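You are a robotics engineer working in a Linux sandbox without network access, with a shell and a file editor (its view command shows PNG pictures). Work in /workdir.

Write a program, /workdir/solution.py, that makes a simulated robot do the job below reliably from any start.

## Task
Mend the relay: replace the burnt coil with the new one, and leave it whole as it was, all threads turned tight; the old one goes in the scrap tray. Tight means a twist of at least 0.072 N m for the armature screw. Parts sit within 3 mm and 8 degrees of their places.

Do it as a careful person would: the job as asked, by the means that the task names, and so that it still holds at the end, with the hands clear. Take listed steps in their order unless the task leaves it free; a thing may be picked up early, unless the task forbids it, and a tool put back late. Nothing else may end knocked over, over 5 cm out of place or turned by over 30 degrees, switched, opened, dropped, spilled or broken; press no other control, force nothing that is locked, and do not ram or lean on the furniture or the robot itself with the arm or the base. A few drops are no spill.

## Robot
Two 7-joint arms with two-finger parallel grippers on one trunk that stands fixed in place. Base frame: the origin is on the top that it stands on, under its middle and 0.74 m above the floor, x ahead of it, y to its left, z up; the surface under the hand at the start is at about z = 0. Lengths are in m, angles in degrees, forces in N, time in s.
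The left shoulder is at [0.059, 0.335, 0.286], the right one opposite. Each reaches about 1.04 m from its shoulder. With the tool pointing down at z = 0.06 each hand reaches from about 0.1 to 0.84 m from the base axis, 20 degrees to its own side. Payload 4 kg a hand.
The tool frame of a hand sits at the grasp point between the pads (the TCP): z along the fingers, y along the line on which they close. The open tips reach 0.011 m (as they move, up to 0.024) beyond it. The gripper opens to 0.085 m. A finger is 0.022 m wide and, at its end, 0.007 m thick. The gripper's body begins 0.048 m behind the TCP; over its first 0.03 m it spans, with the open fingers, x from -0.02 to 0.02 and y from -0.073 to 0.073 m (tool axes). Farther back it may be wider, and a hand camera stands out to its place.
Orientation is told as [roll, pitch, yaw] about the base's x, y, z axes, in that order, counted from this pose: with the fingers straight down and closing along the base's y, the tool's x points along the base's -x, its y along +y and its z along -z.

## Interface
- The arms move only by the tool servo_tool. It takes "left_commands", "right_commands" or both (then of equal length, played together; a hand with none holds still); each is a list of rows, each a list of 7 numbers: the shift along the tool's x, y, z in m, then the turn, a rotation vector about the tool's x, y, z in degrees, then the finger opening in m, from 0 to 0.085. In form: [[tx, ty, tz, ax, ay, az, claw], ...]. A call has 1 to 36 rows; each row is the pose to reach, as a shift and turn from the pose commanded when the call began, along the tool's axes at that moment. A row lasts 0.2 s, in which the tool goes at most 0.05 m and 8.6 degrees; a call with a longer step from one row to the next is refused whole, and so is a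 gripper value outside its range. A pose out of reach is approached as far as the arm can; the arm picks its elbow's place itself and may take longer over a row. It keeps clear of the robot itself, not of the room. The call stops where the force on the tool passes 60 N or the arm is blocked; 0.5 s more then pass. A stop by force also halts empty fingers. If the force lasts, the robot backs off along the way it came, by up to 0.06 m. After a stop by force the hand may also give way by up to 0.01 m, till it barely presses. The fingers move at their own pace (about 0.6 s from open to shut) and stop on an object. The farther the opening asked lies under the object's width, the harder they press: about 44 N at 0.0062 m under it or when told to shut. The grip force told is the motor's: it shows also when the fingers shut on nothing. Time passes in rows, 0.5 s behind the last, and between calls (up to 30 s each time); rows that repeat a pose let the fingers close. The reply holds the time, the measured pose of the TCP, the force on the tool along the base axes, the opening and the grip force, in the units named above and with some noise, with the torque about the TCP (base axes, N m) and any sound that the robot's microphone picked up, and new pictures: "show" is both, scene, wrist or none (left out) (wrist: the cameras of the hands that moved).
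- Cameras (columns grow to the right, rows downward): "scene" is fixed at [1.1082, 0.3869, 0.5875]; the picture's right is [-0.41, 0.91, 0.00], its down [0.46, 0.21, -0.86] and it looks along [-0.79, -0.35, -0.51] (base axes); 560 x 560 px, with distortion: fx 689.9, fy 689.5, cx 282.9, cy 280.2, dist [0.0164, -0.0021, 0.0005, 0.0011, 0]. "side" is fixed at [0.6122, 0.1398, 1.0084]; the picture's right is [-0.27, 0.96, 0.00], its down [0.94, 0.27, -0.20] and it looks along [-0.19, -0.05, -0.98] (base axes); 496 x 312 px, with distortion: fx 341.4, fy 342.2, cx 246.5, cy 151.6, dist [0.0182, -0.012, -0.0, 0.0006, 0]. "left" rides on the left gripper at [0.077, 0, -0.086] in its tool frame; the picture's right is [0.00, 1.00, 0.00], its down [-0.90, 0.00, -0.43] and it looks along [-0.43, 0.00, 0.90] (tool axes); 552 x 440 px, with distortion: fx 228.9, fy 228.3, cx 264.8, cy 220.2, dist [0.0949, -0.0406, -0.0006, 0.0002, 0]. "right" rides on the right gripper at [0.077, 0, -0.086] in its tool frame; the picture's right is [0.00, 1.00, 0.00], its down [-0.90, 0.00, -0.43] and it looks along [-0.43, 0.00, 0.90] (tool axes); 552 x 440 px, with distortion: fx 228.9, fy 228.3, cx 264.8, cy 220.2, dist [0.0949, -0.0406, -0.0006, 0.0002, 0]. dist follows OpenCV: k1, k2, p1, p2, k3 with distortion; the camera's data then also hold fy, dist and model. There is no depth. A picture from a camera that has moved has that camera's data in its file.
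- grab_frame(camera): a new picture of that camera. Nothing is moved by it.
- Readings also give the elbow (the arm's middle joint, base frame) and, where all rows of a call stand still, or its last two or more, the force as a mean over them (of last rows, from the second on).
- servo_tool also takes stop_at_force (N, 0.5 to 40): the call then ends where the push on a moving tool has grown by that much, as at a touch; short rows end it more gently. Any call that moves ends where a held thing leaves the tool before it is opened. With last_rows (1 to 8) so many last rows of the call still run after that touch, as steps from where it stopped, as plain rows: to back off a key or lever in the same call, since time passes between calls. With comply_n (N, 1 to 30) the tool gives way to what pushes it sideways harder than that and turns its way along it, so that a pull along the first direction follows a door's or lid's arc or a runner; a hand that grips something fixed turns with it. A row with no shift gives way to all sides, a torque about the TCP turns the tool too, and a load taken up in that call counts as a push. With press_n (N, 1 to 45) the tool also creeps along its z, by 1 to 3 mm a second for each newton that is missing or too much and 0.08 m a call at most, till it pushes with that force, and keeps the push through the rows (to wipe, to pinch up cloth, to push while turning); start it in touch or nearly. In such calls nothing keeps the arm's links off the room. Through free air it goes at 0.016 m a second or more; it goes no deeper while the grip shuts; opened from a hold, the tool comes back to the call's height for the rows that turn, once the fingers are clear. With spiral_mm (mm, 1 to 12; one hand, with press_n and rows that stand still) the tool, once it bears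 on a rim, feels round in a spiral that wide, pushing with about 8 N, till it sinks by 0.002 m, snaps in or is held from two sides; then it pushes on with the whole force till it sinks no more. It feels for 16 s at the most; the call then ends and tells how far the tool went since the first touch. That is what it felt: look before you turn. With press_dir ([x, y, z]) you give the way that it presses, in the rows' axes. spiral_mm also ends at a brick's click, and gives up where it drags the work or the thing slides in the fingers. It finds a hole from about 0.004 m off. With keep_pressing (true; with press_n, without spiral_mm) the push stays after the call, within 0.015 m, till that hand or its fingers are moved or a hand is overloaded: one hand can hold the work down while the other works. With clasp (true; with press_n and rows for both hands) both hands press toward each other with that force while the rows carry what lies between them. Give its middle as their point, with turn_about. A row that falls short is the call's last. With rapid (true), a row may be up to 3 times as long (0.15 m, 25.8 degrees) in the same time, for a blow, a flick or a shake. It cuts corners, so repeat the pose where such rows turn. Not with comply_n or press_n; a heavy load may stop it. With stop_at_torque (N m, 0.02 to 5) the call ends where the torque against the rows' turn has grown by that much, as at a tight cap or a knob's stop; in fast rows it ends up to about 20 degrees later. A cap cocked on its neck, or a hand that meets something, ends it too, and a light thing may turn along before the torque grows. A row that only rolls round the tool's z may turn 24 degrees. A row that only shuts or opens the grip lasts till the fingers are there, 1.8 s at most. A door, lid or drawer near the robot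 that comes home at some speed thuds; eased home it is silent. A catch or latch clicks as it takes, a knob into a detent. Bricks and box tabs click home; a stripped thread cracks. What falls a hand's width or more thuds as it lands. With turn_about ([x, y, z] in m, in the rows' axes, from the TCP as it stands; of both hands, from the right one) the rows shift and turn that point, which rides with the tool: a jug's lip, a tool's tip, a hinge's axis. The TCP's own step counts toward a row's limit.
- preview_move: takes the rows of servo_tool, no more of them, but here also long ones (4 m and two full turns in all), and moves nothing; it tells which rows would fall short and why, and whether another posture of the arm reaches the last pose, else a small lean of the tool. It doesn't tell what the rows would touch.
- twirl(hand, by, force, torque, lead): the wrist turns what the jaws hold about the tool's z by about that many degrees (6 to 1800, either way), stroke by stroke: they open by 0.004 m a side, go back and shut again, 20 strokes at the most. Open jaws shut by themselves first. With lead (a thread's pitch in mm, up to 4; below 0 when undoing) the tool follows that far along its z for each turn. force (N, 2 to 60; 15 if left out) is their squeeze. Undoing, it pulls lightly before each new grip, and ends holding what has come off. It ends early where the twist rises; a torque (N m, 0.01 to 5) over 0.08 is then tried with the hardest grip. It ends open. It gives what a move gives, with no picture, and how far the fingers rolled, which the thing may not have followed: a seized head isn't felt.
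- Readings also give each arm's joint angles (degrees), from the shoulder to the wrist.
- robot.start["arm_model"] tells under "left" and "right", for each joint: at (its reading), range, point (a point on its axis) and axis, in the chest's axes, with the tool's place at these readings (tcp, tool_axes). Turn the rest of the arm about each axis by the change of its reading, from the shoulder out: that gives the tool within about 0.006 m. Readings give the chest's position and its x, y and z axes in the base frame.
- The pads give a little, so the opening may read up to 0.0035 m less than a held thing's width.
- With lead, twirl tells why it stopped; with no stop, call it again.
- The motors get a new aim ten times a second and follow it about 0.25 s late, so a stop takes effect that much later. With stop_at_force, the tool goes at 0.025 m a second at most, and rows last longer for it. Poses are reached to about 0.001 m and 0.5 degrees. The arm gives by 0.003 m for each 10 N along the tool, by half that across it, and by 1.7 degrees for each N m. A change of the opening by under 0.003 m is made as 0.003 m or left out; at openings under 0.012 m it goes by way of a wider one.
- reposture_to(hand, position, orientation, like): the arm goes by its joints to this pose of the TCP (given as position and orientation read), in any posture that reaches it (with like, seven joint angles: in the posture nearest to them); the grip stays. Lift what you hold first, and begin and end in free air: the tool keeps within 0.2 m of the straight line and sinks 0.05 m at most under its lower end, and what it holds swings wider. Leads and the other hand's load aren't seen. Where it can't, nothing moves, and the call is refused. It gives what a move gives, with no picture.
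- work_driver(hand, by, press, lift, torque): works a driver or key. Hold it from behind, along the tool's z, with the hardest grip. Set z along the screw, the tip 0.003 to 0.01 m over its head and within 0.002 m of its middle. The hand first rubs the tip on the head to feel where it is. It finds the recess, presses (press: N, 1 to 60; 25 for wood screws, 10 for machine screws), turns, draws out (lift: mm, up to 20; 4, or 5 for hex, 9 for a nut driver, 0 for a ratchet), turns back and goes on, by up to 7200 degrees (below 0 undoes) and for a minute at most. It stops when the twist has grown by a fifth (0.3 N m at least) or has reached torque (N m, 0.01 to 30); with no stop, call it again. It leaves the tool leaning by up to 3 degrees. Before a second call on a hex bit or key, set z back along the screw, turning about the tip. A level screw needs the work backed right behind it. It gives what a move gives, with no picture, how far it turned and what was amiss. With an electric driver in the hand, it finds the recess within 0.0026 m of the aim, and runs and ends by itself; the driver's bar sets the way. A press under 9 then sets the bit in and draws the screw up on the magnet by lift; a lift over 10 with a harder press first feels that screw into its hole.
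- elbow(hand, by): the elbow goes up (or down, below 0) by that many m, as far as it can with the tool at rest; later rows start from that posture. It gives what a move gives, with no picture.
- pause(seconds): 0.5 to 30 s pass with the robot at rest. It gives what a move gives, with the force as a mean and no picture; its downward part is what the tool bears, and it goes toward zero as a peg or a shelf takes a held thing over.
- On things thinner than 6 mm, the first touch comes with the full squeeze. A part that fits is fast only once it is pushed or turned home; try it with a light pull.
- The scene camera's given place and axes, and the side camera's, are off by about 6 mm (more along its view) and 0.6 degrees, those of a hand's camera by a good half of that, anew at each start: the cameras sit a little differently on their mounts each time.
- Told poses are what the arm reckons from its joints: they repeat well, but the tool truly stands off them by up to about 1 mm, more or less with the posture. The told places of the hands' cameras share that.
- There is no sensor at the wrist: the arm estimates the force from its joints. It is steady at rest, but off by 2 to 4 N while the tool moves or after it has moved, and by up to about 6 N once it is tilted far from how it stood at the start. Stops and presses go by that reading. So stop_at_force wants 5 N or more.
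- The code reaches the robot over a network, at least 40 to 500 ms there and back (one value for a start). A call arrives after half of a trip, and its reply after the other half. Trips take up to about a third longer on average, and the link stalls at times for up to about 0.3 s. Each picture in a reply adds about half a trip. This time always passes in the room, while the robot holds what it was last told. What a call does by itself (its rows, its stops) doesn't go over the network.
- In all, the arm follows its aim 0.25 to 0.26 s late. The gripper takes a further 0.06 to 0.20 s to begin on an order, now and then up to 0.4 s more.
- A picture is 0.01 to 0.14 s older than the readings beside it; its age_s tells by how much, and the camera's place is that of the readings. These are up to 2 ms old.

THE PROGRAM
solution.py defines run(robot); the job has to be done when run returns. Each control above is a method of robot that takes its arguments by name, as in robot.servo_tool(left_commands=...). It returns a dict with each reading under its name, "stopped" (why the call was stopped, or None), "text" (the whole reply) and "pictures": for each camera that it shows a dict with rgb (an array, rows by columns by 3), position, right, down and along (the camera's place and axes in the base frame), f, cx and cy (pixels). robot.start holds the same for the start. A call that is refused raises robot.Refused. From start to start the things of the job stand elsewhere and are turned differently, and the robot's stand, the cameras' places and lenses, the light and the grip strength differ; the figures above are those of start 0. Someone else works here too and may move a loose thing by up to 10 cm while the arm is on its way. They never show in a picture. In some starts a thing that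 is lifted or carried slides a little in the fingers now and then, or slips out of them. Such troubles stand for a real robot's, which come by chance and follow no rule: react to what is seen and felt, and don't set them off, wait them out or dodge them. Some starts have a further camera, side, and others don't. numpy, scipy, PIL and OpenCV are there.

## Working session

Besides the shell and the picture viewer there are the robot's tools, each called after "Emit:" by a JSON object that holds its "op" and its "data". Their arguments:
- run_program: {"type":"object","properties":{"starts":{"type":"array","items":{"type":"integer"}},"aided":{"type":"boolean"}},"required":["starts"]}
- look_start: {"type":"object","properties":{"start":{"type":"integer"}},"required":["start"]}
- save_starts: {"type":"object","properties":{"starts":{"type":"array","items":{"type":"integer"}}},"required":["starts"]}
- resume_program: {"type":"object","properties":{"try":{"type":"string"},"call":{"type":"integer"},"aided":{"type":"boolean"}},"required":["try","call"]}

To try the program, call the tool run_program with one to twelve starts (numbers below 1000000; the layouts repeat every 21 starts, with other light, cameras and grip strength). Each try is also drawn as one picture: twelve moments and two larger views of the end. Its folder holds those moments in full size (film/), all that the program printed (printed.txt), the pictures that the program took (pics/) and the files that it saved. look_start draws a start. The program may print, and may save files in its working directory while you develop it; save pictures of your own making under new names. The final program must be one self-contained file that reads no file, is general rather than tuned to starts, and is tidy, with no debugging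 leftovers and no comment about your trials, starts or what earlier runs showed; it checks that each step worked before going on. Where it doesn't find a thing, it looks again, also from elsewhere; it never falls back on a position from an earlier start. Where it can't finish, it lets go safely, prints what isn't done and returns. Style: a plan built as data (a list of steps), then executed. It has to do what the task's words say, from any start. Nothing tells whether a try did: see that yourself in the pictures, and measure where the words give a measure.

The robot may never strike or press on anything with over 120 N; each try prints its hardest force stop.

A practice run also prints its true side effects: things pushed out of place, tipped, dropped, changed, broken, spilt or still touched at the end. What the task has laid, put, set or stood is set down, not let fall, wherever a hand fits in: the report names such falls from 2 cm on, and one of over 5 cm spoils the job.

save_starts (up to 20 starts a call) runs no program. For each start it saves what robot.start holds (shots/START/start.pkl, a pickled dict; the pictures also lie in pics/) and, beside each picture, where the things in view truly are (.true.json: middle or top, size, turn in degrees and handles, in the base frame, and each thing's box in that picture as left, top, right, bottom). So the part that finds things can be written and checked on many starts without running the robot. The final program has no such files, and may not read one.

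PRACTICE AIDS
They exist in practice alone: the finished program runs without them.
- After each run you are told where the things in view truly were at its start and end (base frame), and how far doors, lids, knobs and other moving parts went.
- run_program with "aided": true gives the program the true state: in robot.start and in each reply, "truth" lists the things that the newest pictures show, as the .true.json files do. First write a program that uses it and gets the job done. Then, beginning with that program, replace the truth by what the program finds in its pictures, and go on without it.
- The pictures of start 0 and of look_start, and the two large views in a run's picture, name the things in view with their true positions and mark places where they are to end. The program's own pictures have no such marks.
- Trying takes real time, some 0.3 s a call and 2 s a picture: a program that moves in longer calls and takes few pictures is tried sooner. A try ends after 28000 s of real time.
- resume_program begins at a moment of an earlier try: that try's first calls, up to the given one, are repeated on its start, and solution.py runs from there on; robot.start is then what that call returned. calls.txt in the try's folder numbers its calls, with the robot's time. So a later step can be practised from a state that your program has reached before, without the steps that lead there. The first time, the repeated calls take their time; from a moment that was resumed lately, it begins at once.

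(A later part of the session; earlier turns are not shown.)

Emit:
{"op": "run_program", "data": {"starts": [128,129,132,133,135,137,140,141,142,143,144,145], "aided": true}}

```text
start 128: the program ran to its end; ended at 2662 s after 1095 calls; force stops 1, the hardest at 60 N; side effects: none; picture: runs/081_start128/film.png
truly, at the start (base frame, m): coil middle [0.681, 0.166, 0.021], turned 48.0 degrees; relay armature middle [0.502, 0.07, 0.084], turned 180.0 degrees; armature screw middle [0.475, 0.07, 0.077], turned 180.0 degrees; relay cover middle [0.5, 0.07, 0.06], turned 180.0 degrees; burnt coil middle [0.506, 0.07, 0.053], turned 180.0 degrees; scrap tray top [0.242, -0.063, 0.004], turned -178.0 degrees; leaflet middle [0.59, -0.188, 0.133], turned -177.0 degrees; scrap tray middle [0.242, -0.063, 0.015], turned -178.0 degrees; cross screwdriver middle [0.23, 0.053, 0.015], turned -6.0 degrees; kitting board middle [0.78, 0.03, 0.008], turned 180.0 degrees
truly, at the end (base frame, m): coil middle [0.506, 0.069, 0.053], turned 0.0 degrees; relay armature middle [0.503, 0.069, 0.084], turned 178.0 degrees; armature screw middle [0.475, 0.07, 0.078], turned -132.0 degrees; relay cover middle [0.5, 0.07, 0.06], turned 180.0 degrees; burnt coil middle [0.256, -0.063, 0.025], turned -178.0 degrees; scrap tray top [0.242, -0.063, 0.004], turned -178.0 degrees; leaflet middle [0.59, -0.188, 0.133], turned -177.0 degrees
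The relay is mended.
calls 1095 time 2661.5

start 129: the program ran to its end; ended at 1996 s after 703 calls; force stops 0; side effects: none; picture: runs/081_start129/film.png
truly, at the start (base frame, m): coil middle [0.825, 0.22, 0.029], turned -122.0 degrees; relay armature middle [0.552, 0.07, 0.084], turned 180.0 degrees; armature screw middle [0.525, 0.07, 0.077], turned 180.0 degrees; relay cover middle [0.55, 0.07, 0.06], turned 180.0 degrees; burnt coil middle [0.556, 0.07, 0.053], turned 180.0 degrees; scrap tray top [0.28, -0.044, 0.004], turned 174.0 degrees; scrap tray middle [0.28, -0.044, 0.015], turned 174.0 degrees; leaflet middle [0.654, -0.182, 0.133], turned -161.0 degrees; cross screwdriver middle [0.243, 0.083, 0.015], turned -11.0 degrees
truly, at the end (base frame, m): coil middle [0.556, 0.069, 0.053], turned -180.0 degrees; relay armature middle [0.553, 0.069, 0.084], turned 178.0 degrees; armature screw middle [0.525, 0.07, 0.078], turned -73.0 degrees; relay cover middle [0.55, 0.07, 0.06], turned 180.0 degrees; burnt coil middle [0.295, -0.046, 0.025], turned 174.0 degrees; scrap tray top [0.28, -0.044, 0.004], turned 174.0 degrees; leaflet middle [0.654, -0.182, 0.133], turned -161.0 degrees
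The relay is mended.
calls 703 time 1995.5

start 132: the program ran to its end; ended at 1935 s after 747 calls; force stops 0; side effects: none; picture: runs/081_start132/film.png
truly, at the start (base frame, m): coil middle [0.691, 0.05, 0.021], turned -112.0 degrees; relay armature middle [0.552, 0.07, 0.084], turned 180.0 degrees; armature screw middle [0.525, 0.07, 0.077], turned 180.0 degrees; relay cover middle [0.55, 0.07, 0.06], turned 180.0 degrees; burnt coil middle [0.556, 0.07, 0.053], turned 180.0 degrees; scrap tray top [0.232, 0.01, 0.004], turned -170.0 degrees; leaflet middle [0.436, -0.235, 0.133], turned -168.0 degrees; cross screwdriver middle [0.314, 0.207, 0.015], turned 15.0 degrees; scrap tray middle [0.232, 0.01, 0.015], turned -170.0 degrees
truly, at the end (base frame, m): coil middle [0.556, 0.07, 0.053], turned -180.0 degrees; relay armature middle [0.553, 0.069, 0.084], turned 179.0 degrees; armature screw middle [0.525, 0.07, 0.078], turned 52.0 degrees; relay cover middle [0.55, 0.07, 0.06], turned 180.0 degrees; burnt coil middle [0.247, 0.012, 0.025], turned -171.0 degrees; scrap tray top [0.232, 0.01, 0.004], turned -170.0 degrees; leaflet middle [0.436, -0.235, 0.133], turned -168.0 degrees; cross screwdriver middle [0.312, 0.207, 0.015], turned 16.0 degrees
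The relay is mended.
calls 746 time 1935.2

start 133: the program ran to its end; ended at 2222 s after 945 calls; force stops 0; side effects: none; picture: runs/081_start133/film.png
truly, at the start (base frame, m): coil middle [0.843, 0.182, 0.021], turned -175.0 degrees; relay armature middle [0.502, 0.07, 0.084], turned 180.0 degrees; armature screw middle [0.475, 0.07, 0.077], turned 180.0 degrees; relay cover middle [0.5, 0.07, 0.06], turned 180.0 degrees; burnt coil middle [0.506, 0.07, 0.053], turned 180.0 degrees; scrap tray top [0.329, -0.003, 0.004], turned 169.0 degrees; leaflet middle [0.46, -0.241, 0.133], turned -166.0 degrees; scrap tray middle [0.329, -0.003, 0.015], turned 169.0 degrees; cross screwdriver middle [0.228, 0.203, 0.015], turned -25.0 degrees
truly, at the end (base frame, m): coil middle [0.507, 0.07, 0.053], turned -179.0 degrees; relay armature middle [0.503, 0.069, 0.084], turned 178.0 degrees; armature screw middle [0.475, 0.07, 0.078], turned 145.0 degrees; relay cover middle [0.5, 0.07, 0.06], turned 180.0 degrees; burnt coil middle [0.343, -0.006, 0.025], turned 169.0 degrees; scrap tray top [0.329, -0.003, 0.004], turned 169.0 degrees; leaflet middle [0.46, -0.241, 0.133], turned -166.0 degrees; cross screwdriver middle [0.226, 0.202, 0.015], turned -27.0 degrees
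The relay is mended.
calls 944 time 2222.1

start 135: the program ran to its end; ended at 713 s after 276 calls; force stops 0; side effects: none; picture: runs/081_start135/film.png
truly, at the start (base frame, m): coil middle [0.79, 0.258, 0.021], turned -97.0 degrees; relay armature middle [0.402, 0.07, 0.084], turned 180.0 degrees; armature screw middle [0.375, 0.07, 0.077], turned 180.0 degrees; relay cover middle [0.4, 0.07, 0.06], turned 180.0 degrees; burnt coil middle [0.406, 0.07, 0.053], turned 180.0 degrees; scrap tray top [0.14, 0.002, 0.004], turned 166.0 degrees; leaflet middle [0.406, -0.237, 0.133], turned -165.0 degrees; scrap tray middle [0.14, 0.002, 0.015], turned 166.0 degrees; cross screwdriver middle [0.167, 0.129, 0.015], turned -12.0 degrees
truly, at the end (base frame, m): coil middle [0.825, 0.282, 0.018], turned 36.0 degrees; relay armature middle [0.402, 0.07, 0.084], turned 180.0 degrees; armature screw middle [0.375, 0.07, 0.082], turned 160.0 degrees; relay cover middle [0.62, 0.27, 0.036], turned 180.0 degrees; burnt coil middle [0.406, 0.07, 0.053], turned 180.0 degrees; scrap tray top [0.14, 0.002, 0.004], turned 166.0 degrees; leaflet middle [0.406, -0.237, 0.133], turned -165.0 degrees
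Not done: stand the new coil ready; take the armature off; put the burnt coil in the scrap tray; fit the new coil; put the armature on; tighten the armature screw; put the screwdriver back again; snap the cover on; take the hands clear
calls 276 time 712.8

start 137: the program ran to its end; ended at 2534 s after 962 calls; force stops 0; side effects: none; picture: runs/081_start137/film.png
truly, at the start (base frame, m): coil middle [0.875, 0.126, 0.029], turned -85.0 degrees; relay armature middle [0.552, 0.12, 0.084], turned 180.0 degrees; armature screw middle [0.525, 0.12, 0.077], turned 180.0 degrees; relay cover middle [0.55, 0.12, 0.06], turned 180.0 degrees; burnt coil middle [0.556, 0.12, 0.053], turned 180.0 degrees; scrap tray top [0.369, 0.051, 0.004], turned 170.0 degrees; leaflet middle [0.475, -0.143, 0.133], turned -178.0 degrees; scrap tray middle [0.369, 0.051, 0.015], turned 170.0 degrees; cross screwdriver middle [0.217, 0.202, 0.015], turned -14.0 degrees
truly, at the end (base frame, m): coil middle [0.557, 0.12, 0.053], turned 0.0 degrees; relay armature middle [0.553, 0.119, 0.084], turned 178.0 degrees; armature screw middle [0.525, 0.12, 0.078], turned 114.0 degrees; relay cover middle [0.55, 0.12, 0.06], turned -180.0 degrees; burnt coil middle [0.384, 0.05, 0.025], turned 169.0 degrees; scrap tray top [0.369, 0.051, 0.004], turned 170.0 degrees; leaflet middle [0.475, -0.143, 0.133], turned -178.0 degrees
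The relay is mended.
calls 962 time 2534.1

start 140: the program ran to its end; ended at 1443 s after 531 calls; force stops 0; side effects: none; picture: runs/081_start140/film.png
truly, at the start (base frame, m): coil middle [0.624, 0.076, 0.021], turned 51.0 degrees; relay armature middle [0.502, 0.07, 0.084], turned 180.0 degrees; armature screw middle [0.475, 0.07, 0.077], turned 180.0 degrees; relay cover middle [0.5, 0.07, 0.06], turned 180.0 degrees; burnt coil middle [0.506, 0.07, 0.053], turned 180.0 degrees; scrap tray top [0.288, -0.022, 0.004], turned -164.0 degrees; leaflet middle [0.458, -0.235, 0.133], turned -175.0 degrees; scrap tray middle [0.288, -0.022, 0.015], turned -164.0 degrees; cross screwdriver middle [0.155, 0.167, 0.015], turned 24.0 degrees
truly, at the end (base frame, m): coil middle [0.506, 0.07, 0.053], turned 0.0 degrees; relay armature middle [0.502, 0.07, 0.084], turned -180.0 degrees; armature screw middle [0.611, 0.236, 0.004], turned -137.0 degrees; relay cover middle [0.62, 0.271, 0.036], turned 180.0 degrees; burnt coil middle [0.303, -0.018, 0.025], turned -164.0 degrees; scrap tray top [0.288, -0.023, 0.004], turned -164.0 degrees; cross screwdriver middle [0.153, 0.166, 0.015], turned 24.0 degrees; scrap tray middle [0.288, -0.023, 0.015], turned -164.0 degrees; leaflet middle [0.458, -0.235, 0.133], turned -175.0 degrees
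Not done: put the armature on; tighten the armature screw; put the screwdriver back again; snap the cover on; take the hands clear
calls 531 time 1442.5

start 141: the program ran to its end; ended at 1971 s after 806 calls; force stops 0; side effects: none; picture: runs/081_start141/film.png
truly, at the start (base frame, m): coil middle [0.794, 0.161, 0.029], turned -53.0 degrees; relay armature middle [0.502, 0.12, 0.084], turned -180.0 degrees; armature screw middle [0.475, 0.12, 0.077], turned -180.0 degrees; relay cover middle [0.5, 0.12, 0.06], turned -180.0 degrees; burnt coil middle [0.506, 0.12, 0.053], turned -180.0 degrees; scrap tray top [0.325, 0.039, 0.004], turned -172.0 degrees; leaflet middle [0.447, -0.178, 0.133], turned 176.0 degrees; scrap tray middle [0.325, 0.039, 0.015], turned -172.0 degrees; cross screwdriver middle [0.294, 0.24, 0.015], turned -35.0 degrees; kitting board middle [0.746, 0.146, 0.008], turned -161.0 degrees
truly, at the end (base frame, m): coil middle [0.506, 0.12, 0.053], turned 0.0 degrees; relay armature middle [0.503, 0.12, 0.084], turned 179.0 degrees; armature screw middle [0.475, 0.12, 0.077], turned 61.0 degrees; relay cover middle [0.5, 0.12, 0.06], turned 180.0 degrees; burnt coil middle [0.339, 0.04, 0.025], turned -172.0 degrees; scrap tray top [0.325, 0.039, 0.004], turned -172.0 degrees; leaflet middle [0.447, -0.178, 0.133], turned 176.0 degrees; cross screwdriver middle [0.291, 0.237, 0.012], turned -40.0 degrees
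The relay is mended.
calls 806 time 1971.3

start 142: the program ran to its end; ended at 1892 s after 701 calls; force stops 0; side effects: none; picture: runs/081_start142/film.png
truly, at the start (base frame, m): coil middle [0.926, 0.057, 0.021], turned -133.0 degrees; relay armature middle [0.502, 0.07, 0.084], turned 180.0 degrees; armature screw middle [0.475, 0.07, 0.077], turned 180.0 degrees; relay cover middle [0.5, 0.07, 0.06], turned 180.0 degrees; burnt coil middle [0.506, 0.07, 0.053], turned 180.0 degrees; scrap tray top [0.256, -0.057, 0.004], turned 175.0 degrees; leaflet middle [0.538, -0.247, 0.133], turned 176.0 degrees; scrap tray middle [0.256, -0.057, 0.015], turned 175.0 degrees; cross screwdriver middle [0.167, 0.162, 0.015], turned -10.0 degrees
truly, at the end (base frame, m): coil middle [0.506, 0.07, 0.053], turned 0.0 degrees; relay armature middle [0.502, 0.07, 0.084], turned 180.0 degrees; armature screw middle [0.489, 0.114, 0.015], turned 80.0 degrees; relay cover middle [0.62, 0.27, 0.036], turned 180.0 degrees; burnt coil middle [0.271, -0.059, 0.025], turned 175.0 degrees; scrap tray top [0.256, -0.057, 0.004], turned 175.0 degrees; leaflet middle [0.538, -0.247, 0.133], turned 176.0 degrees; cross screwdriver middle [0.167, 0.163, 0.015], turned -9.0 degrees
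Not done: put the armature on; tighten the armature screw; put the screwdriver back again; snap the cover on; take the hands clear
calls 701 time 1891.3

start 143: the program ran to its end; ended at 1598 s after 561 calls; force stops 0; side effects: none; picture: runs/081_start143/film.png
truly, at the start (base frame, m): coil middle [0.812, 0.11, 0.024], turned -122.0 degrees; relay armature middle [0.402, 0.07, 0.084], turned -180.0 degrees; armature screw middle [0.375, 0.07, 0.077], turned -180.0 degrees; relay cover middle [0.4, 0.07, 0.06], turned -180.0 degrees; burnt coil middle [0.406, 0.07, 0.053], turned -180.0 degrees; scrap tray top [0.178, -0.118, 0.004], turned -178.0 degrees; leaflet middle [0.533, -0.209, 0.133], turned -178.0 degrees; kitting board middle [0.72, 0.149, 0.008], turned 151.0 degrees; scrap tray middle [0.178, -0.118, 0.015], turned -178.0 degrees
truly, at the end (base frame, m): coil middle [0.406, 0.07, 0.053], turned -1.0 degrees; relay armature middle [0.408, 0.215, 0.007], turned 105.0 degrees; armature screw middle [0.348, 0.209, 0.004], turned -58.0 degrees; relay cover middle [0.56, 0.23, 0.036], turned 180.0 degrees; burnt coil middle [0.193, -0.118, 0.025], turned -177.0 degrees; scrap tray top [0.178, -0.118, 0.004], turned -178.0 degrees; leaflet middle [0.533, -0.209, 0.133], turned -178.0 degrees; kitting board middle [0.72, 0.149, 0.008], turned 151.0 degrees; cross screwdriver middle [0.039, 0.135, 0.015], turned -21.0 degrees; scrap tray middle [0.178, -0.118, 0.015], turned -178.0 degrees
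Not done: put the armature on; tighten the armature screw; put the screwdriver back again; snap the cover on; take the hands clear
calls 561 time 1597.8

start 144: the program ran to its end; ended at 2052 s after 869 calls; force stops 0; side effects: none; picture: runs/081_start144/film.png
truly, at the start (base frame, m): coil middle [0.826, 0.061, 0.029], turned -95.0 degrees; relay armature middle [0.552, 0.07, 0.084], turned 180.0 degrees; armature screw middle [0.525, 0.07, 0.077], turned 180.0 degrees; relay cover middle [0.55, 0.07, 0.06], turned 180.0 degrees; burnt coil middle [0.556, 0.07, 0.053], turned 180.0 degrees; scrap tray top [0.219, 0.009, 0.004], turned 174.0 degrees; leaflet middle [0.45, -0.2, 0.133], turned 179.0 degrees; cross screwdriver middle [0.289, 0.162, 0.015], turned -17.0 degrees; scrap tray middle [0.219, 0.009, 0.015], turned 174.0 degrees
truly, at the end (base frame, m): coil middle [0.556, 0.07, 0.053], turned -180.0 degrees; relay armature middle [0.553, 0.07, 0.084], turned 179.0 degrees; armature screw middle [0.525, 0.07, 0.078], turned -76.0 degrees; relay cover middle [0.55, 0.07, 0.06], turned 180.0 degrees; burnt coil middle [0.233, 0.008, 0.025], turned 174.0 degrees; scrap tray top [0.219, 0.009, 0.004], turned 174.0 degrees; leaflet middle [0.45, -0.2, 0.133], turned 179.0 degrees; cross screwdriver middle [0.289, 0.162, 0.008], turned -17.0 degrees
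The relay is mended.
calls 869 time 2051.9

start 145: the program ran to its end; ended at 1799 s after 766 calls; force stops 0; side effects: none; picture: runs/081_start145/film.png
truly, at the start (base frame, m): coil middle [0.813, 0.036, 0.029], turned 101.0 degrees; relay armature middle [0.502, 0.07, 0.084], turned -180.0 degrees; armature screw middle [0.475, 0.07, 0.077], turned -180.0 degrees; relay cover middle [0.5, 0.07, 0.06], turned -180.0 degrees; burnt coil middle [0.506, 0.07, 0.053], turned -180.0 degrees; scrap tray top [0.254, 0.007, 0.004], turned -172.0 degrees; leaflet middle [0.484, -0.224, 0.133], turned -179.0 degrees; scrap tray middle [0.254, 0.007, 0.015], turned -172.0 degrees; cross screwdriver middle [0.217, 0.191, 0.015], turned 30.0 degrees
truly, at the end (base frame, m): coil middle [0.506, 0.07, 0.053], turned 2.0 degrees; relay armature middle [0.503, 0.07, 0.084], turned 179.0 degrees; armature screw middle [0.475, 0.07, 0.078], turned 110.0 degrees; relay cover middle [0.5, 0.07, 0.06], turned -179.0 degrees; burnt coil middle [0.268, 0.009, 0.025], turned -172.0 degrees; scrap tray top [0.254, 0.007, 0.004], turned -172.0 degrees; leaflet middle [0.484, -0.224, 0.133], turned -179.0 degrees; cross screwdriver middle [0.218, 0.195, 0.015], turned 30.0 degrees
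The relay is mended.
calls 766 time 1798.6
```

```bash
cd /workdir; for s in 128 129 132 133 135 137 140 141 142 143 144 145; do echo "--- $s"; grep -E "TROUBLE|DROP|NUDGE " runs/081_start$s/log.txt | sed -E "s/\['.*', '([a-z_]+:[0-9]+)', '([a-z_]+:[0-9]+)'\]/\1 \2/" | cut -c1-130; done
```

```text
--- 128
[77 t253] TROUBLE Slipped the driver slipped from the left hand take_posture:291 check_hold:216
[431 t1089] DROP armature 3 17 roll -33 [-77.2  100.38  66.19]
[433 t1094] TROUBLE Slipped the armature was dropped carry:1526 move:260
[584 t1443] TROUBLE Slipped the driver slipped from the right hand take_posture:291 check_hold:216
[717 t1776] TROUBLE Retry the screw does not stand in its hole ['tighten_screw:2193']
[787 t1939] TROUBLE Slipped the screw slipped from the left hand take_posture:291 check_hold:216
[1034 t2515] TROUBLE Slipped the driver slipped from the left hand take_posture:291 check_hold:216
--- 129
[340 t985] DROP armature 6 18 roll -34 [-72.24  78.79  78.41]
[342 t991] TROUBLE Slipped the armature was dropped carry:1526 move:260
--- 132
[338 t925] DROP armature 9 18 roll 0 [ 77.15  49.72 109.19]
[340 t929] TROUBLE Slipped the armature was dropped carry:1526 move:260
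--- 133
[369 t913] DROP armature 9 18 roll 36 [-47.27  62.94 107.19]
[371 t919] TROUBLE Slipped the armature was dropped carry:1526 move:260
[394 t990] TROUBLE Slipped the armature slipped from the left hand send:221 check_hold:216
[491 t1230] TROUBLE Retry the fingers met something on their way to the screw lift:1665 pick:1495
[885 t2094] TROUBLE Slipped the driver slipped from the right hand send:221 check_hold:216
--- 135
[250 t639] TROUBLE Slipped the new coil slipped from the left hand send:221 check_hold:216
[258 t664] TROUBLE Retry a pose is out of the left hand's reach go:305 travel:270
[259 t666] TROUBLE Retry a pose is out of the left hand's reach go:305 travel:270
[259 t666] TROUBLE Retry a pose is out of the left hand's reach go:305 travel:270
[259 t666] NUDGE [792.01 299.32  25.04] 150 [ 34.64 -20.     0.  ]
[259 t666] TROUBLE Retry a pose is out of the left hand's reach go:305 travel:270
[265 t679] TROUBLE Retry a pose is out of the left hand's reach go:305 travel:270
[266 t681] TROUBLE Retry a pose is out of the left hand's reach go:305 travel:270
[266 t681] TROUBLE Retry a pose is out of the left hand's reach go:305 travel:270
[266 t681] NUDGE [787.58 290.78  25.04] 165 [ 38.64 -10.35   0.  ]
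[266 t681] TROUBLE Retry a pose is out of the left hand's reach go:305 travel:270
[275 t705] TROUBLE IndexError list index out of range look:1474 goal:1469
[276 t713] TROUBLE Retry a pose is out of the left hand's reach go:305 travel:270
--- 137
[331 t878] TROUBLE Retry the new coil does not go into its socket ['fit_coil:1780']
[361 t954] TROUBLE Retry the new coil does not go into its socket ['fit_coil:1780']
[411 t1070] DROP armature 5 18 roll 0 [105.62  70.45  74.41]
[412 t1073] TROUBLE Slipped the armature was dropped carry:1526 move:260
[466 t1228] TROUBLE Retry the armature does not lie on its posts with the screw standing in its hole ['fit_armature:1902', 'lay_ar
[496 t1292] TROUBLE Retry the armature does not lie on its posts with the screw standing in its hole ['fit_armature:1902', 'lay_ar
[516 t1333] TROUBLE Retry the armature has been moved pick:1498 look:1475
[648 t1662] TROUBLE Slipped the driver slipped from the left hand take_posture:291 check_hold:216
[664 t1728] TROUBLE Retry a pose is out of the right hand's reach go:305 travel:270
[664 t1728] NUDGE [552.66 338.39  24.37] -165 [ 10.35 -38.64   0.  ]
[671 t1755] TROUBLE Retry the driver had to be pushed clear lift:1665 pick:1462
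[932 t2437] TROUBLE Retry the cover has been moved pick:1481 look:1475
--- 140
[337 t871] DROP armature 2 15 roll 44 [ 24.39 113.46  78.38]
[339 t876] TROUBLE Slipped the armature was dropped carry:1526 move:260
[494 t1305] TROUBLE Retry the left hand fell short of its goal go:307 move:264
[498 t1319] TROUBLE Retry the left hand fell short of its goal go:307 move:264
[502 t1333] TROUBLE Retry the left hand fell short of its goal go:307 move:264
[506 t1347] TROUBLE Retry the left hand fell short of its goal go:307 move:264
[510 t1362] TROUBLE Retry the left hand fell short of its goal go:307 move:264
[514 t1378] TROUBLE Retry the left hand fell short of its goal go:307 move:264
[518 t1393] TROUBLE Retry the left hand fell short of its goal go:307 move:264
[522 t1409] TROUBLE Retry the left hand fell short of its goal go:307 move:264
[526 t1425] TROUBLE Retry the left hand fell short of its goal go:307 move:264
[530 t1440] TROUBLE Retry the left hand fell short of its goal go:307 move:264
--- 141
[216 t563] TROUBLE Slipped the driver slipped from the left hand take_posture:291 check_hold:216
[361 t929] DROP armature 2 16 roll 43 [-63.82 121.79  51.67]
[363 t934] TROUBLE Slipped the armature was dropped carry:1526 move:260
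[461 t1175] TROUBLE Slipped the driver slipped from the right hand send:221 check_hold:216
--- 142
[332 t876] DROP armature 7 15 roll 0 [ 18.35  68.94 111.03]
[334 t880] TROUBLE Slipped the armature was dropped carry:1526 move:260
[387 t1025] TROUBLE Retry the armature does not lie on its posts with the screw standing in its hole ['fit_armature:1902', 'lay_ar
[609 t1626] TROUBLE Retry the screw does not lie on its side replace_screw:1808 lay_screw:1803
[701 t1891] TROUBLE Stuck the screw is nowhere to be seen lay_screw:1789 find:1258
--- 143
[275 t760] TROUBLE Slipped the driver slipped from the right hand send:221 check_hold:216
[425 t1143] DROP armature 16 21 roll 0 [ 13.5   31.57 131.52]
[427 t1149] TROUBLE Slipped the armature was dropped carry:1526 move:260
[445 t1210] TROUBLE Retry the armature has shifted lift:1665 pick:1500
[460 t1269] TROUBLE Retry the grip on the armature is not right lift:1665 pick:1505
[472 t1311] TROUBLE Retry the armature has been moved pick:1490 look:1475
[473 t1315] NUDGE [447.38 180.7   24.53] -30 [-34.64  20.     0.  ]
[480 t1335] TROUBLE Retry the armature had to be pushed clear lift:1665 pick:1462
[498 t1391] TROUBLE Retry the armature has shifted lift:1665 pick:1500
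[512 t1440] TROUBLE Slipped the armature slipped from the left hand send:221 check_hold:216
[527 t1497] TROUBLE Retry the fingers met something on their way to the armature lift:1665 pick:1495
[545 t1549] TROUBLE Retry the armature has been moved pick:1498 look:1475
[550 t1563] TROUBLE Retry the armature has been moved pick:1481 look:1475
[551 t1566] NUDGE [347.96 197.86  24.53] -165 [38.64 10.35  0.  ]
[559 t1594] TROUBLE Retry the armature had to be pushed clear lift:1665 pick:1462
--- 144
[336 t842] DROP armature 2 15 roll 0 [-11.61 113.17  78.12]
[337 t844] TROUBLE Slipped the armature was dropped carry:1526 move:260
[524 t1276] TROUBLE Slipped the driver slipped from the left hand take_posture:291 check_hold:216
[810 t1921] TROUBLE Slipped the driver slipped from the right hand take_posture:291 check_hold:216
--- 145
[222 t549] TROUBLE Slipped the driver slipped from the right hand take_posture:291 check_hold:216
[273 t658] TROUBLE Slipped the new coil slipped from the left hand send:221 check_hold:216
[327 t799] DROP armature 2 17 roll 0 [ -3.03  14.43 130.87]
[328 t802] TROUBLE Slipped the armature was dropped carry:1526 move:260
[443 t1068] TROUBLE Retry the screw has to be taken by its head ['fit_armature:1904', 'replace_screw:1811']
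[732 t1699] TROUBLE Slipped the cover slipped from the left hand send:221 check_hold:216
```

```bash
cd /workdir; awk -F'[[ ]' '$2>=405 && $2<=500' runs/081_start140/log.txt | grep -E "screw|SCREW|TROUBLE|TEXT|close" | grep -v " match" | cut -c1-190 | head -40; echo; awk -F'[[ ]' '$2>=334 && $2<=620' runs/081_start142/log.txt | grep -E "SCREW|search screw|TROUBLE|TEXT|close|lower|head|hole" | cut -c1-150 | head -60
```

```text
[410 t1073]  close left True 0.0697 [1.2, 0.9, -0.4] [-0.2, -30.1, -90.9] q [ -9.  46.  -7. 111. -47.  35. -43.]
[434 t1133]  close left True 0.0221 [0.1, 0.8, 1.3] [-0.9, -0.2, -175.0] q [ 17.  40.   0. 109.   1.  31. -23.]
[446 t1170]  search screw 097_find 0.36 [433.52  14.9    4.01] err [-177.48 -221.1     0.01] yaw -13.0 tilt 0/73
[450 t1181]  search screw 098_find 0.00 None 
[454 t1193]  search screw 099_find 0.27 [334.41   3.89   4.01] err [-276.59 -232.11    0.01] yaw 47.1 tilt 0/73
[457 t1203]  search screw 100_find 0.57 [224.03 197.08   4.01] err [-386.97  -38.92    0.01] yaw -12.8 tilt 0/73
[460 t1211]  search screw 101_find 0.00 None 
[464 t1219]  search screw 102_find 0.00 None 
[468 t1229]  search screw 103_find 0.00 None 
[471 t1236]  search screw 104_find 0.33 [244.64 -98.94   4.01] err [-366.36 -334.94    0.01] yaw 17.0 tilt 0/73
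[473 t1244]  search screw 105_find 0.00 None 
[475 t1248]  search screw 106_find 0.00 None 
[477 t1252]  search screw 107_find 0.34 [361.44 -66.18   4.01] err [-249.56 -302.18    0.01] yaw -88.0 tilt 0/73
[479 t1264]  search screw 108_find 0.56 [194.92 183.4    4.01] err [-416.08  -52.6     0.01] yaw -13.1 tilt 0/73
[482 t1274]  search screw 109_find 0.55 [238.17 204.35   4.01] err [-372.83  -31.65    0.01] yaw -12.8 tilt 0/73
[486 t1282]  search screw 110_find 0.00 None 
[490 t1292]  search screw 111_find 0.00 None 
[493 t1304] TEXT ['left hand out of reach, approached as far as the arm can: row 4 (row 4: joint 4 at its end (1 is at the shoulder); short by 0.013 m and 0.0 degrees)']
[494 t1305] TEXT ['left hand out of reach, approached as far as the arm can: row 1 (row 1: joint 4 at its end (1 is at the shoulder); short by 0.009 m and 0.0 degrees)']
[494 t1305] TROUBLE Retry the left hand fell short of its goal ['fit_armature:1904', 'replace_screw:1808', 'lay_screw:1791', 'go:307', 'move:264']
[497 t1315] TEXT ['left hand out of reach, approached as far as the arm can: row 3 (row 3: joint 4 at its end (1 is at the shoulder); short by 0.007 m and 0.0 degrees)']
[498 t1319] TEXT ['left hand out of reach, approached as far as the arm can: row 1 (row 1: joint 4 at its end (1 is at the shoulder); short by 0.012 m and 0.0 degrees)']
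[498 t1319] TROUBLE Retry the left hand fell short of its goal ['fit_armature:1904', 'replace_screw:1808', 'lay_screw:1791', 'go:307', 'move:264']

[334 t880] SCREW [0.489, 0.114, 0.015] tilt 180
[334 t880] TEXT ['heard: thud']
[334 t880] TROUBLE Slipped the armature was dropped ['fit_armature:1902', 'lay_armature_on:1923', 'hover:1530', 'carry:1526', 'move:260']
[354 t958]  close left True 0.0221 [-1.2, 1.0, 4.4] [-0.7, 1.3, -9.6] q [ 14.  46. -12.  94.  12.  42. 158.]
[363 t976]  lower armature -0.1 [504.7 209.4] q [  8.  43. -10. 102.  11.  38. 156.] err [ 1.41 -0.54  0.39] yaw -0.2 tilt 0/1
[377 t1003]  close left True 0.0221 [-0.9, 0.6, 0.7] [0.1, -0.1, -0.2] q [ 10.  43.  -8. 103.  10.  35. 156.]
[377 t1003]  hole 082_pick 0.92 [-0.7 -0.1]
[377 t1003]  head 082_pick 0.50 off [-4.4 -0.4] to hole [ -6.43 139.25 -76.99] true [13.57 44.1 ] [0.008, 0.021] 180
[386 t1022]  lower armature 5.0 [508.   70.6] q [ 24.  40.  -9.  87.   7.  53. 144.] err [ 2.11 -0.43  1.48] yaw 0.3 tilt 0/0
[387 t1025] TROUBLE Retry the armature does not lie on its posts with the screw standing in its hole ['fit_armature:1902', 'lay_armature_on:1928']
[392 t1039]  lower armature 0.2 [506.9 209.5] q [  9.  43.  -9. 102.  10.  35. 156.] err [ 2.01 -0.44  0.68] yaw -0.2 tilt 0/0
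[406 t1066]  close left True 0.0221 [-0.4, 0.2, 1.1] [0.1, 0.2, -0.2] q [ 10.  43.  -8. 102.  10.  35. 157.]
[406 t1066]  hole 089_pick 0.93 [-1.2 -0.1]
[406 t1066]  head 089_pick 0.53 off [-4.8 -0.4] to hole [ -6.2  139.34 -76.81] true [13.57 44.1 ] [0.008, 0.021] 180
[411 t1079]  lower armature 0.1 [509.5  70.1] q [ 25.  41.  -9.  87.   7.  52. 144.] err [1.44 0.15 0.59] yaw -0.2 tilt 0/0
[414 t1084]  hole 091_release 0.96 [0.1 0.5]
[414 t1084]  head 091_release 0.47 off [-2.1  0.2] to hole [-2.06  0.25  0.  ] true [13.57 44.1 ] [0.008, 0.021] 180
[417 t1095]  search screw 092_find 0.00 None 
[421 t1103]  search screw 093_find 0.00 None 
[425 t1114]  search screw 094_find 0.00 None 
[428 t1123]  search screw 095_find 0.51 [230.45 150.82   4.49] err [-258.55   36.82  -10.51] yaw 85.0 tilt 0/180
[430 t1135]  search screw 096_find 0.33 [ 191.59 -114.03    4.49] err [-297.41 -228.03  -10.51] yaw -20.0 tilt 0/180
[432 t1140]  search screw 097_find 0.00 None 
[434 t1144]  search screw 098_find 0.00 None 
[436 t1148]  search screw 099_find 0.38 [724.36 310.52   7.7 ] err [235.36 196.52  -7.3 ] yaw -80.0 tilt 106/180
[438 t1160]  search screw 100_find 0.54 [243.68 147.18   4.49] err [-245.32   33.18  -10.51] yaw -80.2 tilt 0/180
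[441 t1169]  search screw 101_find 0.00 None 
[445 t1177]  search screw 102_find 0.00 None 
[449 t1187]  search screw 103_find 0.00 None 
[453 t1196]  search screw 104_lay_screw 0.00 None 
[457 t1201]  search screw 105_find 0.32 [308.37 -62.2    4.49] err [-180.63 -176.2   -10.51] yaw 9.8 tilt 0/180
[461 t1215]  search screw 106_find 0.00 None 
[465 t1227]  search screw 107_find 0.34 [185.1    8.61   4.49] err [-303.9  -105.39  -10.51] yaw 25.0 tilt 0/180
[468 t1239]  search screw 108_find 0.31 [ 181.9  -110.51    4.49] err [-307.1  -224.51  -10.51] yaw -20.0 tilt 0/180
[470 t1251]  search screw 109_find 0.32 [ 191.2  -111.34    4.49] err [-297.8  -225.34  -10.51] yaw -5.0 tilt 0/180
[472 t1256]  search screw 110_find 0.00 None 
[474 t1260]  search screw 111_find 0.00 None 
[476 t1264]  search screw 112_find 0.41 [732.88 316.26   4.49] err [243.88 202.26 -10.51] yaw -35.1 tilt 0/180
[478 t1276]  search screw 113_find 0.54 [243.35 147.47   4.49] err [-245.65   33.47  -10.51] yaw 84.9 tilt 0/180
[481 t1284]  search screw 114_find 0.00 None 
[485 t1293]  search screw 115_find 0.00 None 
[489 t1302]  search screw 116_find 0.00 None 
[493 t1311]  search screw 117_lay_screw 0.00 None 
[497 t1317]  search screw 118_find 0.32 [240.31 -64.63   4.49] err [-248.69 -178.63  -10.51] yaw -50.0 tilt 0/180
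[501 t1329]  search screw 119_find 0.00 None 
[505 t1341]  search screw 120_find 0.00 None 
[508 t1351]  search screw 121_find 0.30 [ 183.88 -107.77    4.49] err [-305.12 -221.77  -10.51] yaw -20.0 tilt 0/180
[510 t1363]  search screw 122_find 0.19 [207.02 -20.     4.49] err [-281.98 -134.    -10.51] yaw 85.2 tilt 0/180
[512 t1367]  search screw 123_find 0.00 None 
[514 t1371]  search screw 124_find 0.00 None 
[516 t1375]  search screw 125_find 0.43 [734.14 316.8    4.49] err [245.14 202.8  -10.51] yaw -50.1 tilt 0/180
[518 t1387]  search screw 126_find 0.54 [243.98 147.41   4.49] err [-245.02   33.41  -10.51] yaw 84.8 tilt 0/180
[521 t1395]  search screw 127_find 0.00 None 
[529 t1410]  search screw 129_lay_screw 0.00 None 
[533 t1417]  search screw 130_find 0.32 [240.83 -62.8    4.49] err [-248.17 -176.8   -10.51] yaw -5.1 tilt 0/180
[537 t1428]  search screw 131_find 0.00 None 
[541 t1440]  search screw 132_find 0.36 [184.66   9.09   4.49] err [-304.34 -104.91  -10.51] yaw 10.1 tilt 0/180
[544 t1453]  search screw 133_find 0.53 [228.01 151.19   4.49] err [-260.99   37.19  -10.51] yaw -79.7 tilt 0/180
[547 t1461]  search screw 134_find 0.00 None 
[551 t1469]  search screw 135_find 0.00 None 
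```

```bash
cd /workdir; awk -F'[[ ]' '$2>=427' runs/081_start143/log.txt | grep -vE "match armature lost|==" | sed -E "s/\['.*', '([a-z_]+:[0-9]+)', '([a-z_]+:[0-9]+)'\]/\1 \2/" | cut -c1-150 | head -80; grep -E "STOPPED" runs/081_start128/log.txt | grep -v torque | cut -c1-200
```

```text
[427 t1149] SLIDE relay armature left [  3.98 119.81 125.2 ] belief [ 6.13  0.   19.18] yaw 118.0 tilt 180 z 0.007
[427 t1149] SCREW [0.388, 0.201, 0.004] tilt 73
[427 t1149] TROUBLE Slipped the armature was dropped carry:1526 move:260
[428 t1150] AT relay armature [0.406, 0.2, 0.007] yaw 118.0 tilt 180
[431 t1162]  search armature 095_find 0.62 [409.67 195.72  14.83] err [ 3.67 -4.28  7.83] yaw 0.2 tilt 180/180
[438 t1192]  match armature loose 097_pick 0.62 d [-3.49 -1.16  3.23] err [-2.89 -0.68  3.06] yaw 3.7 tilt 174/180
[439 t1198]  match armature loose 098_pick 0.59 d [-4.54 -5.68  4.77] err [-7.42 -6.35  7.84] yaw 4.3 tilt 180/180
[445 t1210]  match armature loose 099_pick 0.69 d [11.65  9.22 -8.  ] err [ 4.23  2.87 -0.17] yaw 6.7 tilt 180/180
[445 t1210] TROUBLE Retry the armature has shifted lift:1665 pick:1500
[450 t1229]  match armature loose 100_pick 0.81 d [-4.1  -2.34 -0.  ] err [ 0.13  0.53 -0.17] yaw -0.3 tilt 180/180
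[451 t1236]  match armature loose 101_pick 0.87 d [-0.07 -0.6   0.  ] err [ 0.06 -0.08 -0.17] yaw -0.3 tilt 180/180
[457 t1248]  match armature loose 102_pick 0.90 d [-0.15  0.52  0.  ] err [-0.1   0.45 -0.17] yaw -0.2 tilt 180/180
[460 t1269]  close left False 0.0264 [0.1, 1.3, 0.0] [-0.1, -0.5, -62.5] q [  20.   36.   -0.  122.   -1.   22. -137.]
[460 t1269] TROUBLE Retry the grip on the armature is not right lift:1665 pick:1505
[464 t1282]  search armature 103_find 0.62 [413.88 200.97  14.83] err [ 3.88 -0.03  7.83] yaw -0.4 tilt 180/180
[471 t1305]  match armature loose 105_pick 0.73 d [-0.11  0.29  0.  ] err [ 0.6   1.19 -0.17] yaw -0.5 tilt 180/180
[472 t1311]  match armature loose 106_pick 0.73 d [-0.42 -0.01  0.  ] err [ 0.17  1.18 -0.17] yaw -0.5 tilt 180/180
[472 t1311] TROUBLE Retry the armature has been moved pick:1490 look:1475
[473 t1315] NUDGE [447.38 180.7   24.53] -30 [-34.64  20.     0.  ]
[477 t1327]  lower None -0.7 [447.2 180.8] q [ 21.  40.  -0. 112.   0.  28.   9.] None
[479 t1331] MOVED relay armature [0.39, 0.21, 0.007] yaw 86.0 tilt 180
[480 t1335] NUDGED [417.1 197.8  85.8]
[480 t1335] TROUBLE Retry the armature had to be pushed clear lift:1665 pick:1462
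[484 t1342]  search armature 107_find 0.61 [391.2  209.19   6.83] err [ 1.2  -0.81 -0.17] yaw 0.5 tilt 180/180
[491 t1373]  match armature loose 109_pick 0.81 d [-2.71  5.26 -0.74] err [-0.21  2.53  7.09] yaw 0.2 tilt 180/180
[492 t1379]  match armature loose 110_pick 0.70 d [0.08 1.72 0.  ] err [-0.13  4.26  7.09] yaw 0.9 tilt 180/180
[498 t1391]  match armature loose 111_pick 0.89 d [-0.46 -4.74 -7.26] err [-0.59 -0.48 -0.17] yaw 0.6 tilt 180/180
[498 t1391] TROUBLE Retry the armature has shifted lift:1665 pick:1500
[503 t1409]  match armature loose 112_pick 0.66 d [ 0.53 -0.65  2.57] err [-0.06 -1.14  2.4 ] yaw 0.3 tilt 179/180
[504 t1415]  match armature loose 113_pick 0.83 d [-0.02  0.42  0.  ] err [-0.08 -0.72  2.4 ] yaw 0.2 tilt 179/180
[509 t1426]  match armature loose 114_pick 0.90 d [ 0.   -0.55  0.  ] err [-0.08 -1.26  2.4 ] yaw 0.5 tilt 179/180
[510 t1432] MOVED relay armature [0.393, 0.206, 0.01] yaw 85.0 tilt 161
[510 t1432] SCREW [0.379, 0.208, 0.006] tilt 36
[511 t1438]  close left True 0.0248 [1.6, 0.4, 19.4] [0.0, 0.4, 85.2] q [ 18.  34.  -2. 124.   2.  22.  73.]
[512 t1440] INHAND relay armature left [ 5.81 15.54 31.4 ] belief [-0.34  0.   26.2 ] yaw 98.0 tilt 180 z 0.007
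[512 t1440] SCREW [0.347, 0.208, 0.004] tilt 74
[512 t1440] TROUBLE Slipped the armature slipped from the left hand send:221 check_hold:216
[513 t1442] AT relay armature [0.373, 0.205, 0.007] yaw 98.0 tilt 180
[517 t1452]  search armature 115_find 0.64 [374.02 204.66   6.83] err [ 1.02 -0.34 -0.17] yaw 0.7 tilt 180/180
[524 t1484]  match armature loose 117_pick 0.78 d [-3.07  4.16 -0.31] err [-1.06  1.42  7.83] yaw 0.5 tilt 180/180
[525 t1490]  match armature loose 118_pick 0.71 d [ 0.75 -1.83 -8.  ] err [-0.31 -0.41 -0.17] yaw 0.9 tilt 180/180
[527 t1497] TROUBLE Retry the fingers met something on their way to the armature lift:1665 pick:1495
[531 t1509]  search armature 119_find 0.60 [376.5  203.8   14.83] err [ 3.5  -1.2   7.83] yaw 0.5 tilt 180/180
[538 t1531]  match armature loose 121_pick 0.76 d [-1.96  2.29 -8.  ] err [-0.07 -0.08 -0.17] yaw 0.5 tilt 180/180
[539 t1538]  match armature loose 122_pick 0.80 d [-0.09 -0.95  3.61] err [-0.16 -1.03  3.44] yaw 0.7 tilt 179/180
[545 t1549]  match armature loose 123_pick 0.71 d [-0.19  0.91 -3.61] err [-0.34 -0.13 -0.17] yaw 0.6 tilt 180/180
[545 t1549] TROUBLE Retry the armature has been moved pick:1498 look:1475
[550 t1563]  match armature loose 124_pick 0.75 d [ 1.57  0.02 -0.  ] err [ 1.22 -0.1  -0.17] yaw 0.8 tilt 180/180
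[550 t1563] TROUBLE Retry the armature has been moved pick:1481 look:1475
[551 t1566] NUDGE [347.96 197.86  24.53] -165 [38.64 10.35  0.  ]
[556 t1585]  lower None 2.9 [347.7 197.4] q [ 24.  33.  -1. 131.   1.  16. 140.] None
[558 t1590] MOVED relay armature [0.408, 0.215, 0.007] yaw 105.0 tilt 180
[559 t1594] NUDGED [382.6 206.3  89.6]
[559 t1594] TROUBLE Retry the armature had to be pushed clear lift:1665 pick:1462
[561 t1598] END {'coil': ([0.406, 0.07, 0.053], -1.0, 0), 'relay armature': ([0.408, 0.215, 0.007], 105.0, 180), 'armature screw': ([0.348, 0.209, 0.0
[77 t253] STOPPED stopped (left hand): the held thing left the tool; the commanded pose is now the measured one
[413 t1046] STOPPED stopped in row 5 (left hand): it sank and bears again, or is held from two sides; the commanded pose is now the measured one
[584 t1443] STOPPED stopped (right hand): the held thing left the tool; the commanded pose is now the measured one
[756 t1868] STOPPED stopped in row 2 (left hand): the force on the tool passed its limit at 60 N (the readings are from after the stop); the commanded pose is now the measured one
[787 t1939] STOPPED stopped (left hand): the held thing left the tool; the commanded pose is now the measured one
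[1034 t2515] STOPPED stopped (left hand): the held thing left the tool; the commanded pose is now the measured one
```

```bash
cd /workdir; awk -F'[[ ]' '$2>=717 && $2<=790' runs/081_start128/log.txt | grep -vE " lost |==" | cut -c1-170 | head -40; grep -n "def down" -A6 dev/m_geom.py; grep -n "def facing" -A4 dev/m_geom.py; grep -n "def pinched" -A25 dev/m_find.py;  awk -F'[[ ]' '$2>=433 && $2<=560' runs/081_start128/log.txt | grep -E "SCREW|hole|head|close" | cut -c1-150 | head -30
```

```text
[717 t1776]  match armature parked 166_release 0.83 d [0.5  0.33 0.  ] err [ 0.01  0.65 -0.11] yaw -0.2 tilt 0/0
[717 t1776] TROUBLE Retry the screw does not stand in its hole ['tighten_screw:2193']
[721 t1785]  match armature parked 167_pick 0.81 d [0.5  0.48 0.  ] err [ 0.01  0.8  -0.11] yaw -0.1 tilt 0/0
[722 t1790]  match armature parked 168_pick 0.85 d [ 0.27 -0.03  0.  ] err [-0.22  0.3  -0.11] yaw -0.1 tilt 0/0
[728 t1800]  match armature parked 169_pick 0.85 d [ 0.36 -0.06  0.  ] err [-0.13  0.27 -0.11] yaw -0.2 tilt 0/0
[733 t1812]  close left True 0.022 [0.3, -0.8, -0.6] [-0.4, 0.0, -89.9] q [  17.   37.    2.  120.   -3.   24. -103.]
[733 t1812]  hole 169_pick 0.86 [0.5 0.2]
[733 t1812]  head 169_pick 0.55 off [-1.5  3.3] to hole [-55.82 190.47 -76.98] true [ 25.1  144.85] [0.0, 0.013] 180
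[734 t1814] INHAND relay armature left [ 5.2  -0.26 19.  ] belief [ 5.63  0.   18.81] yaw 90.0 tilt 0 z 0.019
[741 t1832]  lower armature 0.6 [507.   69.8] q [  63.   52.   61.   90.  -48.   67. -172.] err [-0.59 -0.22  0.48] yaw 0.2 tilt 0/0
[742 t1833] AT relay armature [0.502, 0.069, 0.084] yaw -180.0 tilt 0
[744 t1836]  match armature fitted 171_release 0.79 d [ 0.75 -0.46  0.  ] err [ 0.66  0.81 -0.13] yaw 0.4 tilt 0/0
[744 t1836]  hole 171_release 0.95 [-0.8  0.3]
[744 t1836]  head 171_release 0.41 off [-3.8  0. ] to hole [-3.05 -0.54  0.  ] true [ 25.1  144.85] [0.0, 0.013] 180
[747 t1849]  match screw loose 172_lay_screw 0.80 d [0.01 0.04 0.  ] err [-3.23  1.26 -3.14] yaw -70.4 tilt 0/180
[747 t1849]  match screw loose 172_lay_screw 0.84 d [-0.02  0.31  0.  ] err [-0.38  0.71  0.07] yaw -70.0 tilt 106/180
[747 t1849]  search screw 172_lay_screw 0.84 [499.62 215.71   7.07] err [-0.38  0.71  0.07] yaw -70.0 tilt 106/180
[751 t1856]  match screw loose 173_pick 0.78 d [0.86 0.24 0.  ] err [0.48 0.95 0.07] yaw 80.0 tilt 106/180
[752 t1860]  match screw loose 174_pick 0.81 d [-1.14 -1.12  0.  ] err [-0.66 -0.18  0.07] yaw 80.0 tilt 106/180
[756 t1868] STOPPED stopped in row 2 (left hand): the force on the tool passed its limit at 60 N (the readings are from after the stop); the commanded pose is now the mea
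[756 t1868]  close left True 0.0042 [0.6, -1.3, -1.3] [0.0, -0.1, -180.0] q [ 15.  42.   0. 103.  -1.  34. -14.]
[757 t1870] INHAND armature screw left [-5.4  0.4 21.7] belief [-6.82  0.   20.94] yaw -125.0 tilt 180 z 0.019
[757 t1870]  spot screw [439.9  190.24  13.91] 83
[760 t1880] SCREW [0.443, 0.196, 0.004] tilt 74
[765 t1891]  search screw 175_find 0.82 [442.98 196.97   3.86] err [-0.02  0.97 -0.14] yaw 76.8 tilt 0/74
[773 t1906]  match screw loose 177_lay_screw 0.86 d [-0.02  0.03  0.  ] err [-0.78  0.78 -0.14] yaw 89.8 tilt 0/74
[773 t1906]  match screw loose 177_lay_screw 0.71 d [ 1.41 -0.29  0.  ] err [-0.86 -2.9   3.07] yaw -28.0 tilt 106/74
[773 t1906]  search screw 177_lay_screw 0.86 [442.22 196.78   3.86] err [-0.78  0.78 -0.14] yaw 89.8 tilt 0/74
[777 t1916]  match screw loose 178_pick 0.44 d [-2.03 -1.11  0.  ] err [-2.81 -0.33 -0.14] yaw 89.9 tilt 0/74
[777 t1916]  match screw loose 178_pick 0.74 d [ 0.   -0.29  0.  ] err [ 1.02 -0.45 -0.14] yaw -88.4 tilt 0/74
[777 t1916]  match screw loose 178_pick 0.70 d [0.03 0.45 0.  ] err [0.33 0.47 3.07] yaw -13.0 tilt 106/74
[777 t1916]  search screw 178_pick 0.74 [444.02 195.55   3.86] err [ 1.02 -0.45 -0.14] yaw -88.4 tilt 0/74
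[778 t1921]  match screw loose 179_pick 0.79 d [-0.68  1.21  0.  ] err [ 0.34  0.75 -0.14] yaw -89.6 tilt 0/74
[784 t1932]  close left True 0.0091 [1.4, -0.3, -0.8] [0.2, -0.1, 88.5] q [ 20.  39.  -2. 113.   2.  28.  69.]
[785 t1934] INHAND armature screw left [-10.77  -0.19  21.82] belief [-11.12   0.    21.75] yaw 178.0 tilt 74 z 0.016
[787 t1939] SLIDE armature screw left [ 20.84 -21.64 147.15] belief [-11.12   0.    21.75] yaw -175.0 tilt 148 z 0.008
[787 t1939] TEXT ['heard: thud', 'stopped (left hand): the held thing left the tool; the commanded pose is now the measured one']
[787 t1939] STOPPED stopped (left hand): the held thing left the tool; the commanded pose is now the measured one
[787 t1939] TROUBLE Slipped the screw slipped from the left hand ['tighten_screw:2182', 'fit_armature:1904', 'replace_screw:1815', 'go:305', 'travel:274', 'take_posture:2
[788 t1940] SCREW [0.396, 0.086, 0.007] tilt 180
80:def down(p, yaw=0, pitch=0):
81-    return frame(p, facing(0, pitch, yaw))
82-
83-
84-def flat(x, y, z=0, yaw=0):
85-    return frame((x, y, z), rot(0, 0, yaw))
86-
75:def facing(roll=0, pitch=0, yaw=0):
76-    """Tool axes for an orientation as the robot tells it."""
77-    return Rotation.from_euler('xyz', [roll, pitch, yaw], degrees=True).as_matrix() @ DOWN
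78-
79-
104:def pinched(part, held, round_side):
105-    """The part's pose in the tool's frame once the pads have centred and squared it."""
106-    normal = held[1, :3] * ((1, 1, 0) if round_side else abs(held[1, :3]) == abs(held[1, :3]).max())
107-    R = rot(*np.degrees(np.cross(held[:3, :3] @ normal / norm(normal), (0, 1, 0)))) @ held[:3, :3]
108-    return frame(apply(held, part.middle) * (1, 0, 1) - R @ part.middle, R)
109-
110-
111-def driver_in_hand(tip):
112-    """The pose in the tool's frame of a driver that is held from behind and has its tip here."""
113-    return frame(tip, rot(*np.degrees([-tip[1], tip[0], 0]) / tip[2]) @ rot(0, 0, -90))
114-
115-
116-def tip_off(view, tool, tip):
117-    """How far from this point in the tool's frame a driver's tip shows: sideways, and up.
118-
119-    It is told by the step from the dark end to the bright shaft, which shows before any background.
120-    """
121-    near = apply(tool, tip * (1 - 0.0145 / norm(tip)))
122-    u, v = np.meshgrid(*[np.linspace(-8, 8, 161)] * 2)
123-    dark = cv2.GaussianBlur(np.float32((abs(u) < 1.8) & (v < 0)), None, 7)
124-    mask = (abs(u) < np.where((v < 0) & (v > -5), 3.2, 1.5)) & (v < 6)
125-    axes = upright_axes(view, near)
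126-    score, step = best_match(view, near, 0.005, -dark, mask, axes)
127-    return axes @ (step - near) if score > 0.6 else vec(0.005, 0.005)
128-
129-
[433 t1094] SCREW [0.384, 0.188, 0.006] tilt 65
[454 t1167]  close left True 0.022 [0.5, -0.5, 0.0] [0.0, 0.0, 10.3] q [ 20.  37.  -0. 118.   1.  24. 149.]
[480 t1217]  close left True 0.022 [-0.2, 0.4, -0.6] [0.1, 0.3, -0.1] q [  9.  43.  -8. 102.  10.  35. 156.]
[480 t1217]  hole 107_pick 0.42 [1.  0.3]
[484 t1226]  hole 109_post_hole 0.92 [ 0.7 -0.2]
[486 t1230]  head 110_head_off 0.48 off [-0.7 -0.4] to hole [-0.68 -0.22  4.11] true [-1.9  -3.15] [0.083, 0.1] 58
[488 t1234]  head 111_head_off 0.48 off [-0.7 -0.4] to hole [-0.28 -0.52  4.21] true [-0.9  -3.15] [0.083, 0.1] 58
[490 t1237]  head 112_head_off 0.48 off [-0.7 -0.4] to hole [-0.48 -0.52  1.51] true [-0.9  -3.15] [0.08, 0.098] 58
[492 t1240]  head 113_head_off 0.48 off [-1.  -0.4] to hole [-0.78 -0.52  0.  ] true [-0.9  -3.15] [0.078, 0.096] 58
[495 t1245]  head 114_head_off 0.48 off [-2.6 -0.4] to hole [-2.32 -0.52  0.  ] true [-0.9  -3.15] [0.074, 0.091] 58
[498 t1250]  hole 115_release 0.58 [-0.3  0.3]
[511 t1279]  close right True 0.0255 [-0.6, 0.9, 1.1] [0.0, 0.2, 173.4] q [ 69.  39.  -0. 113.   1.  28. -76.]
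[522 t1304]  close left True 0.0315 [2.1, -1.2, -0.4] [41.7, 0.0, -171.6] q [-31.  19.  -4. 132. -48.  56.  56.]
```

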